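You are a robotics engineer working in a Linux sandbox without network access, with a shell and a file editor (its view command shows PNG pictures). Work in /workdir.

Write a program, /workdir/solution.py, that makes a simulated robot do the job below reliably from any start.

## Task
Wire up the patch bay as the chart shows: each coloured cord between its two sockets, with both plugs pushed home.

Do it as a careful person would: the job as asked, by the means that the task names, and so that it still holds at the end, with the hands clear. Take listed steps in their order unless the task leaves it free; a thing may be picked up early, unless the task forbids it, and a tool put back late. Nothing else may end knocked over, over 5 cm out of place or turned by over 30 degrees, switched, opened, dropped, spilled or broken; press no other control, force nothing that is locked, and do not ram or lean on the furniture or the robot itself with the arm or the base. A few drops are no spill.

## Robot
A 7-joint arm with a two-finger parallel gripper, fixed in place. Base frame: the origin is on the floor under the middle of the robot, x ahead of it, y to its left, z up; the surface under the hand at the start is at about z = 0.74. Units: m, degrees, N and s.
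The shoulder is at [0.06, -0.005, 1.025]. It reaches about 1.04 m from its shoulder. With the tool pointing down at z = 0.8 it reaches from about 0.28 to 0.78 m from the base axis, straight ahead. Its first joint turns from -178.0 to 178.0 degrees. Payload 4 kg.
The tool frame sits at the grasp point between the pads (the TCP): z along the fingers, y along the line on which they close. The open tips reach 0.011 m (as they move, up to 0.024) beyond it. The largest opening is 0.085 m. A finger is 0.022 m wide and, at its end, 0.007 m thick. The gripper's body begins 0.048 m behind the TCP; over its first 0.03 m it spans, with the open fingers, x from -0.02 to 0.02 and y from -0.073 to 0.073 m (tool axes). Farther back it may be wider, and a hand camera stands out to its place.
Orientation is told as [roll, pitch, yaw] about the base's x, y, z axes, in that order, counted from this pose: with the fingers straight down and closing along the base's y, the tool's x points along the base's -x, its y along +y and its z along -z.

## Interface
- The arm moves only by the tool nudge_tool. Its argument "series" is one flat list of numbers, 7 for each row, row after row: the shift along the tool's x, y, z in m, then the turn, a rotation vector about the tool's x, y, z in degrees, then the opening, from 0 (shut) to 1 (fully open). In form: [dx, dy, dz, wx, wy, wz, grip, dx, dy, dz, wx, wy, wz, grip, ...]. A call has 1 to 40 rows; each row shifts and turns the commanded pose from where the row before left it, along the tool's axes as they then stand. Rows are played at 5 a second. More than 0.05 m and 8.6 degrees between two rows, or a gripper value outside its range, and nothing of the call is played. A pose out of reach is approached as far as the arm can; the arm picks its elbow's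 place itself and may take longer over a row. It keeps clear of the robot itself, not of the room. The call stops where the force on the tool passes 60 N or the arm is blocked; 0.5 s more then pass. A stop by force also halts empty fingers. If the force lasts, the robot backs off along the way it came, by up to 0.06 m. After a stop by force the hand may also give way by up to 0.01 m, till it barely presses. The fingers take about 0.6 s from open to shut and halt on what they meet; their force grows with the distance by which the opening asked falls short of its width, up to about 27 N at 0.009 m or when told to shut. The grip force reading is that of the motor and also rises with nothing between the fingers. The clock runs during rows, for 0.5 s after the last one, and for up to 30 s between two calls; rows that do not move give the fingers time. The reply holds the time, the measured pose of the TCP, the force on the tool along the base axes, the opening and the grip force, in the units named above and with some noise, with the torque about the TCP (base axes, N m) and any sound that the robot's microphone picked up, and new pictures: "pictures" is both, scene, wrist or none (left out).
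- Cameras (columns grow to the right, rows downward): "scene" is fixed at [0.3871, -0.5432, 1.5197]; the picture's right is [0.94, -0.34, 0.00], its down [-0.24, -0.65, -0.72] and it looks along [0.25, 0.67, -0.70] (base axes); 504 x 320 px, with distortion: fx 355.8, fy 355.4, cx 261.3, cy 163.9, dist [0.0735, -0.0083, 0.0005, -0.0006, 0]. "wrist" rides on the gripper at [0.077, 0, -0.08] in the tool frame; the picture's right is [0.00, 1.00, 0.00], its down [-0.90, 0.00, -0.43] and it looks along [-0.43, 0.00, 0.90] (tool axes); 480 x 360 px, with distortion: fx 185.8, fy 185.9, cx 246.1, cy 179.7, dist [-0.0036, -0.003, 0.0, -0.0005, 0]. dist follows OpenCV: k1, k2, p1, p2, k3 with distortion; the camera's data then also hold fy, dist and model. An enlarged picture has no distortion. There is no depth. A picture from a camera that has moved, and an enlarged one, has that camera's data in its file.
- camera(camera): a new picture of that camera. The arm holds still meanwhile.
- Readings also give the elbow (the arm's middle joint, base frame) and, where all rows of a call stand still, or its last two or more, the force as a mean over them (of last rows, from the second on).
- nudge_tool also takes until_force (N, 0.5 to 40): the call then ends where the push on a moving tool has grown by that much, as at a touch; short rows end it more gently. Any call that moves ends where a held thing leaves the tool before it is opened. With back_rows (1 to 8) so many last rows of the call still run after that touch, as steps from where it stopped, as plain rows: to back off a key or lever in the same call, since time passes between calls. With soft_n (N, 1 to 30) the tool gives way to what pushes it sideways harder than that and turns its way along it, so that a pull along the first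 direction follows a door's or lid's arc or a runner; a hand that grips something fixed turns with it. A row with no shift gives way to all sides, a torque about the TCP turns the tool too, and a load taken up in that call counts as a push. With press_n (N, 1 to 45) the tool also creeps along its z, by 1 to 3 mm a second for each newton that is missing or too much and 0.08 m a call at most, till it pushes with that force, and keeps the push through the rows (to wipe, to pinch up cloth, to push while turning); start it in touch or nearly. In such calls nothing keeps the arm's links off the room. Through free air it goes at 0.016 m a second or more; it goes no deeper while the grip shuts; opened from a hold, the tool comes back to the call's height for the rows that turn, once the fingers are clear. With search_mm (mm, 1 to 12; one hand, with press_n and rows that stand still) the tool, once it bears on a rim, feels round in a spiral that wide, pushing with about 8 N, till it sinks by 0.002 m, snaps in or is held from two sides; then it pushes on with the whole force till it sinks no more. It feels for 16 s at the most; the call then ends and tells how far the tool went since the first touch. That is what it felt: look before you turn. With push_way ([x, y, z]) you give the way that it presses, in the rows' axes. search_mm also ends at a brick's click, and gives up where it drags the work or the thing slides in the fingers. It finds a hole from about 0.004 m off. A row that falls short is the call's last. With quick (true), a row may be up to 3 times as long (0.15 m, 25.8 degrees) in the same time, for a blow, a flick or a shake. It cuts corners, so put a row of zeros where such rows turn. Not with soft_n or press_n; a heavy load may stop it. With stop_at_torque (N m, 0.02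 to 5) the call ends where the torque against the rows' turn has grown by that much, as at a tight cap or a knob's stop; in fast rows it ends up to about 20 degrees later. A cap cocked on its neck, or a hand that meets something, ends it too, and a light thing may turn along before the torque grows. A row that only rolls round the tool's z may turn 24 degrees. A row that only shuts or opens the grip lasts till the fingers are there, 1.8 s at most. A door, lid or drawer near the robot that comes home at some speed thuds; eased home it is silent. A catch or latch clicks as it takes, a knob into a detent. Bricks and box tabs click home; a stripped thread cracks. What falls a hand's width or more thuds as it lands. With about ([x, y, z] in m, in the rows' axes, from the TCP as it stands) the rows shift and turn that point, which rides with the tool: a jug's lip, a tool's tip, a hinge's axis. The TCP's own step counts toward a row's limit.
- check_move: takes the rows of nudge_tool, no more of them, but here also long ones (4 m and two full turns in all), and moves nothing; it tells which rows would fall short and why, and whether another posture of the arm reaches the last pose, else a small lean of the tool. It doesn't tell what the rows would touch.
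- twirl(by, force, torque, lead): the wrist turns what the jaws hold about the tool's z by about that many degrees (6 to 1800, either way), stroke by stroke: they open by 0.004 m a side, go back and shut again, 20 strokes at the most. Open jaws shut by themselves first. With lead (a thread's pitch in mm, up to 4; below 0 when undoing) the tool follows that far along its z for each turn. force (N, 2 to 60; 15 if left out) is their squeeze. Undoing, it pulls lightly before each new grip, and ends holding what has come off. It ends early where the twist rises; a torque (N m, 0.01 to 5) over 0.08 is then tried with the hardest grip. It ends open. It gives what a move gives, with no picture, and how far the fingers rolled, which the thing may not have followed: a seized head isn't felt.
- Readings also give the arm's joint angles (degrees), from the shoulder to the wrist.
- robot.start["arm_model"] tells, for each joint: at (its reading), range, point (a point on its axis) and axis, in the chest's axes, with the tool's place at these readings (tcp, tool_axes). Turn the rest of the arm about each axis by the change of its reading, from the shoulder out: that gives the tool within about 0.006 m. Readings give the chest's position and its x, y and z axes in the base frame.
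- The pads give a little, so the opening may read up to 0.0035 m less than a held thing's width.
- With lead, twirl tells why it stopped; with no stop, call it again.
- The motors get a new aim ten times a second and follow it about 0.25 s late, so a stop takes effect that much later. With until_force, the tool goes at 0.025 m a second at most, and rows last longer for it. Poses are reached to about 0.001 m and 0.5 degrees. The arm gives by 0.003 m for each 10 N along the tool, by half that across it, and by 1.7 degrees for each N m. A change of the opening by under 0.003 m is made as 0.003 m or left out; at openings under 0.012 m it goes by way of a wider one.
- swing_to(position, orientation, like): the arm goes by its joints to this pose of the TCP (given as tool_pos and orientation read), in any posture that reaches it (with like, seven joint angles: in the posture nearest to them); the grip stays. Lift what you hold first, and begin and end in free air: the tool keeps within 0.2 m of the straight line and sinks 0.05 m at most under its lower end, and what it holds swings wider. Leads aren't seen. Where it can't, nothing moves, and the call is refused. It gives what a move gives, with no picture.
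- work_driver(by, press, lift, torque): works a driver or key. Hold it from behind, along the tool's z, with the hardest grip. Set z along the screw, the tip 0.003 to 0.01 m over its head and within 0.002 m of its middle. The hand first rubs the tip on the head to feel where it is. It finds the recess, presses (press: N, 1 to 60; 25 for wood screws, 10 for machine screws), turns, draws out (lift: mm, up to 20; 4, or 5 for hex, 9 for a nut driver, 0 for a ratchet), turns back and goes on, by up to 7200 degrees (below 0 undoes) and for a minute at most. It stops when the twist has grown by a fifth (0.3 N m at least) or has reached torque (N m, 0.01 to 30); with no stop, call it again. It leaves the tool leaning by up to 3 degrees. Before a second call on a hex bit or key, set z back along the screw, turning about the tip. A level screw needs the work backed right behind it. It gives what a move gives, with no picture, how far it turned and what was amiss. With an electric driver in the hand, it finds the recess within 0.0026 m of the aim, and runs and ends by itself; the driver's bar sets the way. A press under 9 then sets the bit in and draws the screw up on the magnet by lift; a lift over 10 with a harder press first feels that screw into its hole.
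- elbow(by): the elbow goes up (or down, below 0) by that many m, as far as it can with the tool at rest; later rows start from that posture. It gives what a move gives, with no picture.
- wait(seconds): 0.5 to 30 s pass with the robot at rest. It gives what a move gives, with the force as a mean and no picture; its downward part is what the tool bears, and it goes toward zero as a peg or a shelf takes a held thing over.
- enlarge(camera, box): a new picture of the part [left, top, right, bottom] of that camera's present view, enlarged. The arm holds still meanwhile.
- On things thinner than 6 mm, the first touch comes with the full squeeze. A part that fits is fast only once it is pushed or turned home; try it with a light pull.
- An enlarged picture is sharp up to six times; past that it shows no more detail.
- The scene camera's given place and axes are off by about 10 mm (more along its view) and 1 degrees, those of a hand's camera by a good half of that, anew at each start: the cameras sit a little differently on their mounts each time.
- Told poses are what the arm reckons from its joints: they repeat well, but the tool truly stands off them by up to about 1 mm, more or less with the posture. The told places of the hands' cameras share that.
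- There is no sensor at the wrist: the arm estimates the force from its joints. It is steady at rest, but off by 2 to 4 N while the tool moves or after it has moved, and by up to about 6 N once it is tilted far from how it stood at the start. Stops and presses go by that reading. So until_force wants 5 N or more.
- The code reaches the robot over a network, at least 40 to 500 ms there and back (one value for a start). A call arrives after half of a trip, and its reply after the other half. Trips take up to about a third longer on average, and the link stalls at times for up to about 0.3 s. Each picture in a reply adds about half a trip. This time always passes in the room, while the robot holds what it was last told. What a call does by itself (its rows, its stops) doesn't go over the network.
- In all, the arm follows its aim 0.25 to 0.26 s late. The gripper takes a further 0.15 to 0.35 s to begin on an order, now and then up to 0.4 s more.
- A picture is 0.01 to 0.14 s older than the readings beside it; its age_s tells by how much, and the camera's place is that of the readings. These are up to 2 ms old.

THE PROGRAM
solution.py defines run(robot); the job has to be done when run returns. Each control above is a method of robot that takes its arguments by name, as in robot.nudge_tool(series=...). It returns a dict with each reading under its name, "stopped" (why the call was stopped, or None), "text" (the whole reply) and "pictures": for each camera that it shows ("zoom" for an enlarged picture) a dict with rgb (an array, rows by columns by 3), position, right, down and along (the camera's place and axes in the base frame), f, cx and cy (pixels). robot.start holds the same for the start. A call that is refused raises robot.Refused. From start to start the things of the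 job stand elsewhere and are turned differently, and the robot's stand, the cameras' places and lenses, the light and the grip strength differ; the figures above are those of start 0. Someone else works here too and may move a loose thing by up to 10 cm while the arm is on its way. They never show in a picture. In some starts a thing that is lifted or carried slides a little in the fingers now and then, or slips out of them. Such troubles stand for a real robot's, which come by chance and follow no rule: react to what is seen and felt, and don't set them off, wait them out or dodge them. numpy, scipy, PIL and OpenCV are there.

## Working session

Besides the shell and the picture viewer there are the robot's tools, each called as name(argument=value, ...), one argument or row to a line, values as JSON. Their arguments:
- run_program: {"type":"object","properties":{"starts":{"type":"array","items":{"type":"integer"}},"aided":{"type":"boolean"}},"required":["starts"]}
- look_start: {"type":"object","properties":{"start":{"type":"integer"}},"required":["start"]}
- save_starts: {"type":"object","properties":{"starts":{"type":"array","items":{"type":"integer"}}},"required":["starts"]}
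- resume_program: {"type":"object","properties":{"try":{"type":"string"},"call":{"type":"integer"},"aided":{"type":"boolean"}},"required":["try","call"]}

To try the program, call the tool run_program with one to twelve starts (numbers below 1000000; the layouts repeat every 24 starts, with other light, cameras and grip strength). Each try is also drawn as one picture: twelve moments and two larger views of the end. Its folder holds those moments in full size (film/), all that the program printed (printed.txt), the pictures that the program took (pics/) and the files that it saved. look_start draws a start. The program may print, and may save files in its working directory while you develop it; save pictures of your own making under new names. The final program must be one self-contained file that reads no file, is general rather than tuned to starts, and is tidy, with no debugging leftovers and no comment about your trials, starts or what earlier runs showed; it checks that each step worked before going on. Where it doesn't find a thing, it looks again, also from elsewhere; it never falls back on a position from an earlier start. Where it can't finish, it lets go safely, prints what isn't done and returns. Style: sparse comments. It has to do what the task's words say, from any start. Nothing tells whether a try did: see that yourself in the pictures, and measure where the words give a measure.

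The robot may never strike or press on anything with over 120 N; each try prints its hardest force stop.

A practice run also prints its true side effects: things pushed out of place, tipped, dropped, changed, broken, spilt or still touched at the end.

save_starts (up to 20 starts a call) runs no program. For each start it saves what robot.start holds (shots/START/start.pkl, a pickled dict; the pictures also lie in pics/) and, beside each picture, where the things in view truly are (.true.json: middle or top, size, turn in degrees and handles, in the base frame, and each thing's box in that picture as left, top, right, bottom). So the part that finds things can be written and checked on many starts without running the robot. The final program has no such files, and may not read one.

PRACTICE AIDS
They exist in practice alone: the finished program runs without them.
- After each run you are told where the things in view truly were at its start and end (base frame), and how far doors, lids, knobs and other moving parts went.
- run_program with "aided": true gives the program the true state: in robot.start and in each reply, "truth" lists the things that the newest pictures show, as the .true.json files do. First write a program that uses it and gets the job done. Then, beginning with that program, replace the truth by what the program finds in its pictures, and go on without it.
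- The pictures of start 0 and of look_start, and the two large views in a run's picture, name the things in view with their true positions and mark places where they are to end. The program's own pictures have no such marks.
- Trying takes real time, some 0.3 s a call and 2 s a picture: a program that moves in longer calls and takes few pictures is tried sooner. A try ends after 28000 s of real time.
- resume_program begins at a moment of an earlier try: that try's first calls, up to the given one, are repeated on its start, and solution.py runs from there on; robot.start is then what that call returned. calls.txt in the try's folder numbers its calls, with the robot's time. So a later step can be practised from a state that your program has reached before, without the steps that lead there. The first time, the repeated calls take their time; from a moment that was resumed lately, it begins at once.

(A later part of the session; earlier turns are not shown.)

```bash
cd /workdir; cat > src/a_core.py <<'EOF'
"""Wire up a patch bay as its chart shows, cord by cord."""
import cv2
import numpy as np
from scipy.ndimage import map_coordinates
from scipy.optimize import least_squares, linear_sum_assignment
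from scipy.spatial.transform import Rotation

EX, EY, UP = np.eye(3)
DOWN = np.diag([-1.0, 1.0, -1.0])

# Sizes of the parts, in metres.
PITCH, ROW_GAP = 0.038, 0.052
BAY_HALF = np.array([0.059, 0.160])
BAY_HEIGHT, NUT_HEIGHT = 0.040, 0.002
MAT_HEIGHT = 0.004
PAD_END, PAD_HALF = 0.0187, 0.011
FULL_OPEN = 0.0853
CAMERA_AT = np.array([0.077, 0.0, -0.08])


class Trouble(Exception):
    pass


# ---------------------------------------------------------------- geometry

def norm(v):
    return float(np.linalg.norm(v))


def unit(v):
    v = np.asarray(v, float)
    return v / np.maximum(np.linalg.norm(v, axis=-1, keepdims=True), 1e-12)


def flat(v):
    return np.array([v[0], v[1], 0.0])


def heading(deg):
    return np.array([np.cos(np.radians(deg)), np.sin(np.radians(deg)), 0.0])


def bearing(v):
    return float(np.degrees(np.arctan2(v[1], v[0])))


def wrap(deg):
    return (deg + 180.0) % 360.0 - 180.0


def angle(a, b):
    return float(np.degrees(np.arccos(np.clip(unit(a) @ unit(b), -1, 1))))


def exp_rot(vec):
    return cv2.Rodrigues(np.asarray(vec, float))[0]


def log_rot(R):
    return Rotation.from_matrix(R).as_rotvec()


def turn(axis, deg):
    return exp_rot(unit(axis) * np.radians(deg))


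def from_rpy(rpy):
    return Rotation.from_euler('xyz', rpy, degrees=True).as_matrix() @ DOWN


def to_rpy(R):
    return Rotation.from_matrix(R @ DOWN).as_euler('xyz', degrees=True)


def floats(v):
    return [float(x) for x in v]


class Arm:
    """Model of the arm: which poses it reaches, and how it follows a path."""

    def __init__(self, start):
        model = start['arm_model']
        chest = np.array(start['chest position'])
        self.at = np.radians(model['at'])
        self.limit = np.radians(model['range'])
        self.axes = unit(model['axis'])
        self.points = np.array(model['point']) + chest
        self.tcp = np.array(model['tcp']) + chest
        self.tool = Rotation.from_matrix(np.array(model['tool_axes']).T).as_matrix()
        tcp, self.upright, _, points = self.forward(np.zeros(7))
        self.shoulder = points[1]
        self.upper, self.fore, self.last = np.diff([*points[[1, 3, 5], 2], tcp[2]])

    def forward(self, q):
        R, t, axes, points = np.eye(3), np.zeros(3), np.empty((7, 3)), np.empty((7, 3))
        for i in range(7):
            axes[i], points[i] = R @ self.axes[i], R @ self.points[i] + t
            R = R @ exp_rot(self.axes[i] * (q[i] - self.at[i]))
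            t = points[i] - R @ self.points[i]
        return R @ self.tcp + t, R @ self.tool, axes, points

    def postures(self, p, R):
        """Near solutions for n poses: joints (n, m, 7) and their room in degrees (n, m)."""
        p, R = np.reshape(p, (-1, 1, 3)), np.reshape(R, (-1, 1, 3, 3))
        swivel = np.radians(np.arange(-60, 61, 15))[None, :, None]
        span = p - self.last * R[..., 2] - self.shoulder
        d = np.linalg.norm(span, axis=-1, keepdims=True)
        e = span / d
        side = unit(np.cross(UP, e))
        lift = np.arccos(np.clip((d * d + self.upper ** 2 - self.fore ** 2) / (2 * d * self.upper), -1, 1))
        u = e * np.cos(lift) + np.sin(lift) * (np.cos(swivel) * np.cross(e, side) + np.sin(swivel) * side)
        f = unit(span - self.upper * u)
        q1, q2 = np.arctan2(u[..., 1], u[..., 0]), np.arccos(u[..., 2])
        y2 = unit(np.cross(UP, u))
        x2 = np.cross(y2, u)
        q3 = -np.arctan2((f * y2).sum(-1), (f * x2).sum(-1) + 1e-9)
        q4 = np.arccos(np.clip((f * u).sum(-1), -1, 1))
        y4 = np.sin(q3)[..., None] * x2 + np.cos(q3)[..., None] * y2
        W = np.stack([np.cross(y4, f), y4, f], -2) @ R @ self.upright.T
        q6 = np.arccos(np.clip(W[..., 2, 2], -1, 1))
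        sets = [np.stack([q1, q2, q3, q4, -np.arctan2(s * W[..., 1, 2], s * W[..., 0, 2]), s * q6,
                          -np.arctan2(s * W[..., 2, 1], -s * W[..., 2, 0])], -1) for s in (1, -1)]
        q = np.concatenate(sets, 1)
        return q, self.room(q)

    def room(self, q):
        gap = np.degrees(np.minimum(q - self.limit[:, 0], self.limit[:, 1] - q))
        gap[..., 3] = np.minimum(gap[..., 3], (np.degrees(q[..., 3]) - 12) * 0.6)
        gap[..., 1] = np.minimum(gap[..., 1], 98 - np.abs(np.degrees(q[..., 1])))
        return gap.min(-1)

    def follow(self, q, path):
        """Joints at the end of a path of poses, and the least room on the way."""
        q, least = q.copy(), 90.0
        p0, R0 = self.forward(q)[:2]
        for p1, R1 in path:
            spin = log_rot(R1 @ R0.T)
            n = int(max(1, norm(p1 - p0) / 0.025, norm(spin) / 0.09))
            for k in [*range(1, n + 1), n]:
                q = self.step(q, p0 + (p1 - p0) * k / n, exp_rot(spin * k / n) @ R0)
                least = min(least, float(self.room(q)))
            p0, R0 = p1, R1
            if least < -10 or norm(self.forward(q)[0] - p1) > 0.004:
                return q, -90.0
        return q, least

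    def step(self, q, p, R):
        here, axes_here, axes, points = self.forward(q)
        J = np.vstack([np.cross(axes, here - points).T, axes.T])
        miss = np.r_[p - here, cv2.Rodrigues(R @ axes_here.T)[0].ravel()]
        return q + J.T @ np.linalg.solve(J @ J.T + 2e-5 * np.eye(6), miss)

    def settle(self, q, p, R):
        for _ in range(4):
            q = self.step(q, p, R)
        return q


class View:
    """A picture with its camera; `mount` corrects the told place and axes."""

    def __init__(self, picture, mount=np.zeros(6)):
        self.rgb = np.ascontiguousarray(picture['rgb'])
        self.height, self.width = self.rgb.shape[:2]
        self.f = np.array([picture['f'], picture.get('fy', picture['f'])])
        self.c = np.array([picture['cx'], picture['cy']])
        self.dist = np.array(picture.get('dist', np.zeros(5)), float)
        axes = np.column_stack([picture['right'], picture['down'], picture['along']])
        self.told = np.array(picture['position'], float), Rotation.from_matrix(axes).as_matrix()
        self.correct(mount)

    def correct(self, mount):
        self.origin = self.told[0] + self.told[1] @ mount[:3]
        self.axes = self.told[1] @ exp_rot(mount[3:])

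    def depth(self, points):
        return (points - self.origin) @ self.axes[:, 2]

    def bend(self, xy):
        k1, k2, p1, p2, k3 = self.dist
        x, y = xy[..., 0], xy[..., 1]
        r2 = np.minimum(x * x + y * y, 4.0)
        gain = 1 + r2 * (k1 + r2 * (k2 + r2 * k3))
        return np.stack([x * gain + 2 * p1 * x * y + p2 * (r2 + 2 * x * x),
                         y * gain + p1 * (r2 + 2 * y * y) + 2 * p2 * x * y], -1)

    def project(self, points):
        q = (points - self.origin) @ self.axes
        xy = q[..., :2] / np.maximum(q[..., 2:], 1e-3)
        return (self.bend(xy) if self.dist.any() else xy) * self.f + self.c

    def rays(self, uv):
        seen = xy = (np.asarray(uv, float) - self.c) / self.f
        for _ in range(4):
            xy = xy + seen - self.bend(xy)
        return unit(np.concatenate([xy, np.ones_like(xy[..., :1])], -1) @ self.axes.T)

    def on_level(self, uv, z):
        d = self.rays(uv)
        return self.origin + d * ((z - self.origin[2]) / np.minimum(d[..., 2:], -1e-3))

    def shows(self, uv, margin=0):
        return ((uv >= margin) & (uv <= [self.width - 1 - margin, self.height - 1 - margin])).all(-1)

    def sample(self, image, uv):
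        at = [uv[..., 1], uv[..., 0]]
        if image.ndim == 2:
            return map_coordinates(image, at, order=1, mode='nearest')
        return np.stack([map_coordinates(image[..., k], at, order=1, mode='nearest')
                         for k in range(image.shape[2])], -1)


class Hand:
    """Moves the tool along poses given in the base frame, and takes pictures."""

    def __init__(self, robot):
        self.robot = robot
        self.arm = Arm(robot.start)
        self.mount = np.zeros(6)
        self.lens = robot.start['pictures']['wrist']
        self.opening = FULL_OPEN
        self.take(robot.start, True)

    def take(self, reply, reset=False):
        self.reply = reply
        self.p, self.R = np.array(reply['tool_pos']), from_rpy(reply['orientation'])
        self.q = np.radians(reply['joint angles'])
        self.width = reply['gripper_width']
        self.force = np.array(reply.get('mean force', reply['wrist_force']))
        if reset or reply['stopped'] or not self.near(*self.aim, 0.006, 3):
            self.aim = self.p, self.R

    def near(self, p, R, shift=0.004, deg=2.5):
        return norm(self.p - p) < shift and np.degrees(norm(log_rot(self.R.T @ R))) < deg

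    def play(self, rows, **options):
        grip = float(np.clip(self.opening / FULL_OPEN, 0, 1))
        series = [x for row in rows for x in (*floats(row), grip)]
        options.setdefault('pictures', 'none')
        self.take(self.robot.nudge_tool(series=series, **options), 'press_n' in options)
        return self.reply

    def move(self, path, speed=0.2, spin=40.0, rest=0, **options):
        """Follow a list of poses; tells whether the last one was reached."""
        rows, poses = [], []
        p0, R0 = self.aim
        for p1, R1 in path:
            vec = log_rot(R0.T @ R1)
            n = int(np.ceil(max(norm(p1 - p0) * 5 / speed, np.degrees(norm(vec)) * 5 / spin, 1e-6)))
            for k in range(n):
                rows.append([*(p1 - p0) / n @ R0 @ exp_rot(vec * k / n), *np.degrees(vec / n)])
                poses.append((p0 + (p1 - p0) * (k + 1) / n, R0 @ exp_rot(vec * (k + 1) / n)))
            p0, R0 = p1, R1
        rows += [np.zeros(6)] * rest
        poses += [(p0, R0)] * rest
        for i in range(0, len(rows), 40):
            self.aim = goal = poses[i:i + 40][-1]
            last = i + 40 >= len(rows)
            self.play(rows[i:i + 40], **(options if last else {**options, 'pictures': 'none'}))
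            if self.reply['stopped'] or not self.near(*goal, 0.006, 3):
                return False
        return True

    def grip(self, opening):
        self.opening = opening
        self.play([np.zeros(6)])

    def swing(self, p, R, q):
        try:
            reply = self.robot.swing_to(position=floats(p), orientation=floats(to_rpy(R)),
                                        like=floats(np.degrees(q)))
        except self.robot.Refused:
            return False
        self.aim = p, R
        self.take(reply)
        return self.near(p, R)

    def view(self):
        return View(self.robot.camera(camera='wrist')['pictures']['wrist'], self.mount)

    def blind_view(self, p=None, R=None):
        """The hand camera at a pose of the tool, without a picture."""
        p, R = (self.p, self.R) if p is None else (p, R)
        start = self.robot.start
        p0, R0 = np.array(start['tool_pos']), from_rpy(start['orientation'])
        M = R @ R0.T
        moved = {key: M @ self.lens[key] for key in ('right', 'down', 'along')}
        return View({**self.lens, **moved, 'position': p + M @ (self.lens['position'] - p0)}, self.mount)

    def zoom(self, point, half):
        """An enlarged picture that shows `half` metres above and below a point."""
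        eye = self.blind_view()
        size = np.array([eye.width, eye.height])
        h = np.clip(half * eye.f[0] / max(eye.depth(point), 0.05), eye.height / 12, eye.height / 2)
        reach = size * h / eye.height
        centre = np.clip(eye.project(point), reach, size - reach)
        box = [int(round(x)) for x in (*(centre - reach), *(centre + reach))]
        return View(self.robot.enlarge(camera='wrist', box=box)['pictures']['zoom'], self.mount)


def eye_pose(target, distance, R, off=0.0):
    """The TCP's place that puts `target` before the hand camera, `off` degrees above its axis."""
    tilt = np.radians(25.4 - off)
    return target - R @ (CAMERA_AT + distance * np.array([-np.sin(tilt), 0.0, np.cos(tilt)]))

EOF
cat > src/b_bay.py <<'EOF'

# ---------------------------------------------------------------- the bay

class Bay:
    """Socket (row, column): row 0 is the front row, column 0 the leftmost."""

    GRID = np.array([[(row - 0.5) * ROW_GAP, (3.5 - col) * PITCH, 0.0] for row in (0, 1) for col in range(8)])

    def __init__(self, centre, yaw):
        self.centre, self.yaw = np.array(centre, float), float(yaw)
        self.axes = turn(UP, yaw)
        self.table = self.centre[2] - BAY_HEIGHT

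    def at(self, x, y, z=0.0):
        return self.centre + self.axes @ [x, y, z]

    def local(self, points):
        return (points - self.centre) @ self.axes

    def discs(self):
        return self.centre + self.GRID @ self.axes.T

    def socket(self, place):
        return self.discs()[8 * place[0] + place[1]] + NUT_HEIGHT * UP


def bright_discs(view, level):
    """Pixel centres of round, light patches of a socket's size on a dark ground."""
    grey = cv2.resize(view.rgb.min(2), None, fx=3, fy=3, interpolation=cv2.INTER_CUBIC)
    middle = np.percentile(grey, 60)
    found = []
    for gain in (1.0, 0.85, 1.15, 0.7, 1.35, 1.6):
        mask = (grey > min(gain * middle, 240)).astype(np.uint8)
        for line in cv2.findContours(mask, cv2.RETR_LIST, cv2.CHAIN_APPROX_NONE)[0]:
            area = -cv2.contourArea(line, True)
            if area < 120 or len(line) > 900:
                continue
            centre, (a, b), _ = cv2.fitEllipse(line)
            if not a > 0.3 * b or abs(area / (np.pi * a * b / 4) - 1) > 0.04:
                continue
            rim = view.on_level((line[::4, 0] - 1) / 3, level)[:, :2]
            radii = np.linalg.norm(rim - rim.mean(0), axis=1)
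            uv = (np.array(centre) - 1) / 3
            if 0.0075 < radii.mean() < 0.0125 and radii.std() < 0.13 * radii.mean() \
                    and all(norm(uv - other) > a / 6 for other in found):
                found.append(uv)
    return np.array(found).reshape(-1, 2)


def match_grid(points, least):
    """The bay whose sockets best explain points on its top, or None."""
    best, best_score = None, least - 0.5
    xy, grid = points[:, :2], Bay.GRID[:, :2]
    for i, j in zip(*np.nonzero(xy[:, None, 1] > xy[None, :, 1])):
        along = xy[i] - xy[j]
        steps = round(norm(along) / PITCH)
        if not 2 <= steps <= 4 or abs(norm(along) / steps / PITCH - 1) > 0.1:
            continue
        c, s = along[[1, 0]] / (steps * PITCH)
        shape = grid @ np.array([[c, -s], [s, c]])
        guess = xy[i] + shape[None] - shape[:, None]
        gaps = np.linalg.norm(guess[:, :, None] - xy, axis=-1).min(2)
        scores = np.clip(1.3 - gaps / 0.008, 0, 1).sum(1)
        k = scores.argmax()
        if scores[k] > best_score:
            best_score = scores[k]
            best = Bay([*guess[k].mean(0), points[0, 2]], -np.degrees(np.arctan2(s, c)))
    return best


def pair_discs(view, discs, bay, reach):
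    if not len(discs):
        return np.zeros(0, int), discs
    gaps = np.linalg.norm(bay.discs()[:, None] - view.on_level(discs, bay.centre[2]), axis=2)
    hit = np.nonzero(gaps.min(1) < reach)[0]
    return hit, discs[gaps.argmin(1)[hit]]


def calibrate(views, bay):
    """Fit the camera's mount and the bay's place to several views of the sockets."""
    discs = [bright_discs(view, bay.centre[2]) for view in views]
    x = np.r_[np.zeros(6), bay.centre, bay.yaw]

    def misses(x, pairs):
        model = Bay(x[6:9], x[9]).discs()
        out = [x[:3] / 0.05, x[3:6] / 0.1]
        for view, (hit, uv) in zip(views, pairs):
            view.correct(x[:6])
            out.append((view.project(model[hit]) - uv).ravel())
        return np.concatenate(out)

    pairs = []
    for view, seen in zip(views, discs):
        view.correct(x[:6])
        own = match_grid(view.on_level(seen, bay.centre[2]), 12) if len(seen) else None
        agrees = own is not None and norm(own.centre - bay.centre) < 0.03
        pairs.append(pair_discs(view, seen, own, 0.008 if agrees else 0) if own else pair_discs(view, seen, bay, 0))
    for reach in (0.004, 0.002, 0.002):
        fit = least_squares(misses, x, args=(pairs,), loss='soft_l1', f_scale=0.4, x_scale='jac')
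        x = fit.x
        misses(x, pairs)
        bay = Bay(x[6:9], x[9])
        pairs = [pair_discs(view, seen, bay, reach) for view, seen in zip(views, discs)]
    return x[:6], bay, sum(len(hit) >= 10 for hit, _ in pairs), float(np.median(np.abs(fit.fun)))

EOF
cat > src/dev.py <<'EOF'

import pickle, time
class Spy:
    def __init__(s, robot):
        s._r=robot; s.start=robot.start; s.Refused=robot.Refused; s.n=0; s.log=[]; s.t0=time.time(); s.last=robot.start; s.tag=''
    def __getattr__(s, name):
        fn=getattr(s._r,name)
        def call(**kw):
            t=time.time()
            try: r=fn(**kw)
            except s.Refused as e:
                print('   REFUSED',name,e); raise
            s.n+=1
            if 'tool_pos' in r and name not in('camera','enlarge'):
                s.last=r
                extra=[l for l in r['text'].split('\n') if l.split(':')[0] not in ('clock','tool_pos','orientation','wrist_force','moment','gripper_width','finger_force','joint angles','elbow','chest position','chest axes','mean force') and not l.startswith('joints allow')]
                print('  #%d %s t=%.1f p=%s o=%s F=%s w=%.4f q=%s real %.0f/%.0f %s'%(s.n,name[:5],r['clock'],r['tool_pos'],r['orientation'],r.get('mean force',r['wrist_force']),r['gripper_width'],np.round(r['joint angles']).astype(int).tolist(),time.time()-t,time.time()-s.t0,' | '.join(extra)[:260]),flush=True)
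            if r.get('pictures'):
                pickle.dump(dict(n=s.n,tag=s.tag,kw=kw,pictures=r['pictures'],truth=r.get('truth'),state={k:v for k,v in s.last.items() if k not in('pictures','truth','arm_model')}),open('c%04d.pkl'%s.n,'wb'))
                print('  #%d %s picture %s'%(s.n,name,s.tag))
            s.reply=r
            return r
        return call
def scene_zoom(robot,P,half):
    v=View(robot.start['pictures']['scene']); u=v.project(np.array(P,float)); h=half*v.f[0]/v.depth(np.array(P,float))
    box=[max(0,u[0]-h*1.575),max(0,u[1]-h),min(504,u[0]+h*1.575),min(320,u[1]+h)]
    return robot.enlarge(camera='scene',box=[int(b) for b in box])
EOF
cat > src/e1.py <<'EOF'
def run(robot):
    robot=Spy(robot); h=Hand(robot)
    robot.tag='over'
    R=from_rpy([0,0,-20])
    h.move([(np.array([0.52,0.13,1.08]),R)],rest=1)
    v=h.view()
    d=bright_discs(v,0.785); bay=match_grid(v.on_level(d,0.785),11)
    print(len(d),bay and (bay.centre,bay.yaw))
    if bay is None:
        v=h.zoom(np.array([0.6,0.13,0.785]),0.2)
        d=bright_discs(v,0.785); bay=match_grid(v.on_level(d,0.785),11)
        print(len(d),bay and (bay.centre,bay.yaw))
    views=[]
    robot.tag='cal'
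    for rpy,dist in [([0,0,-15],0.21),([0,5,-60],0.23),([-18,-5,-100],0.25),([18,-5,-50],0.22),([-18,-10,-10],0.2),([0,-25,0],0.18)]:
        R=from_rpy(rpy); ok=h.move([(eye_pose(bay.centre,dist,R,10),R)],rest=1)
        views.append(h.view())
    h.mount,bay,n,err=calibrate(views,bay)
    print('CAL',h.mount[:3].round(4),np.degrees(h.mount[3:]).round(2),bay.centre.round(4),round(bay.yaw,2),n,round(err,2))
    pickle.dump((h.mount,bay.centre,bay.yaw),open('cal.pkl','wb'))
    robot.tag='chart'
    R=from_rpy([0,-40,0]); h.move([(bay.at(0.02,0,0.24),R)],rest=1)
    h.view(); h.zoom(bay.at(0.3,0,0.12),0.16)
    h.opening=FULL_OPEN
    robot.tag='mats'
    for side in (1,-1):
        for dx,dy in ((0.0,0.0),(0.06,-0.08)):
            R=from_rpy([side*15,-15,-15])
            T=bay.at(0.03+dx,side*0.25,-0.03)
            h.move([(bay.at(0,0,0.2),h.R),(eye_pose(T,0.24,R,10)+[0,side*dy,0],R)][(dx>0):],rest=1)
            h.view(); h.zoom(T,0.1)
EOF
cat src/a_core.py src/b_bay.py src/dev.py src/e1.py > solution.py; python3 - <<'EOF'
exec(open('/workdir/solution.py').read())
import os;os.chdir('/workdir')
st=pickle.load(open('shots/0/start.pkl','rb'))
A=Arm(st); print(A.shoulder,A.upper,A.fore,A.last)
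q,room=A.postures(np.array([0.6,0.2,0.9]),from_rpy([10,-20,-30]))
for a,b in zip(q[0],room[0]):
    p,R,_,_=A.forward(a); print(np.degrees(a).round(),b.round(),p.round(3),to_rpy(R).round())
log=pickle.load(open('runs/004_start0/log.pkl','rb'))[:8]
views=[View(r['pictures']['wrist']) for r in log]
t=time.time()
d=bright_discs(views[0],0.785); bay=match_grid(views[0].on_level(d,0.785),11); print(len(d),bay.centre,bay.yaw,time.time()-t)
m,bay,n,e=calibrate(views,bay); print(m,bay.centre,bay.yaw,n,e,time.time()-t)
EOF
```

```text
[ 0.06005288 -0.00539979  1.0248    ] 0.4207668419477941 0.314323661543894 0.30950004806428644
[-14.  57. -79.  96.  80.  73.  71.] 41.0 [0.591 0.198 0.91 ] [ 10. -20. -30.]
[-10.  48. -65.  96.  70.  61.  75.] 49.0 [0.591 0.201 0.908] [ 10. -20. -30.]
[ -3.  40. -47.  96.  58.  50.  81.] 49.0 [0.592 0.203 0.906] [ 10. -20. -30.]
[ 10.  34. -26.  96.  42.  40.  93.] 49.0 [0.595 0.205 0.903] [ 10. -20. -30.]
[ 27.  32.   0.  96.  19.  34. 111.] 49.0 [0.599 0.207 0.9  ] [ 10. -20. -30.]
[ 43.  34.  26.  96.  -8.  33. 134.] 41.0 [0.603 0.209 0.897] [ 10. -20. -30.]
[ 56.  40.  47.  96. -33.  37. 154.] 21.0 [0.607 0.21  0.894] [ 10. -20. -30.]
[ 63.  48.  65.  96. -52.  46. 168.] 7.0 [0.609 0.21  0.891] [ 10. -20. -30.]
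[ 67.  57.  79.  96. -66.  56. 177.] -2.0 [0.611 0.209 0.89 ] [ 10. -20. -30.]
[ -14.   57.  -79.   96. -100.  -73. -109.] 41.0 [0.591 0.198 0.911] [ 10. -20. -30.]
[ -10.   48.  -65.   96. -110.  -61. -105.] 49.0 [0.592 0.201 0.909] [ 10. -20. -30.]
[  -3.   40.  -47.   96. -122.  -50.  -99.] 49.0 [0.593 0.203 0.906] [ 10. -20. -30.]
[  10.   34.  -26.   96. -138.  -40.  -87.] 37.0 [0.596 0.204 0.903] [ 10. -20. -30.]
[  27.   32.    0.   96. -161.  -34.  -69.] 14.0 [0.6   0.206 0.9  ] [ 10. -20. -30.]
[ 43.  34.  26.  96. 172. -33. -46.] 3.0 [0.604 0.208 0.897] [ 10. -20. -30.]
[ 56.  40.  47.  96. 147. -37. -26.] 28.0 [0.607 0.209 0.894] [ 10. -20. -30.]
[ 63.  48.  65.  96. 128. -46. -12.] 47.0 [0.609 0.209 0.891] [ 10. -20. -30.]
[ 67.  57.  79.  96. 114. -56.  -3.] 41.0 [0.611 0.208 0.89 ] [ 10. -20. -30.]
16 [0.58704943 0.23338243 0.785     ] -0.07554951541871682 0.1271042823791504
[-0.00027717 -0.00697152 -0.00948183  0.00368275  0.01382868  0.00735252] [0.57758661 0.2362478  0.7848641 ] -0.37529644007695967 8 0.1424534495369585 1.0663378238677979
```

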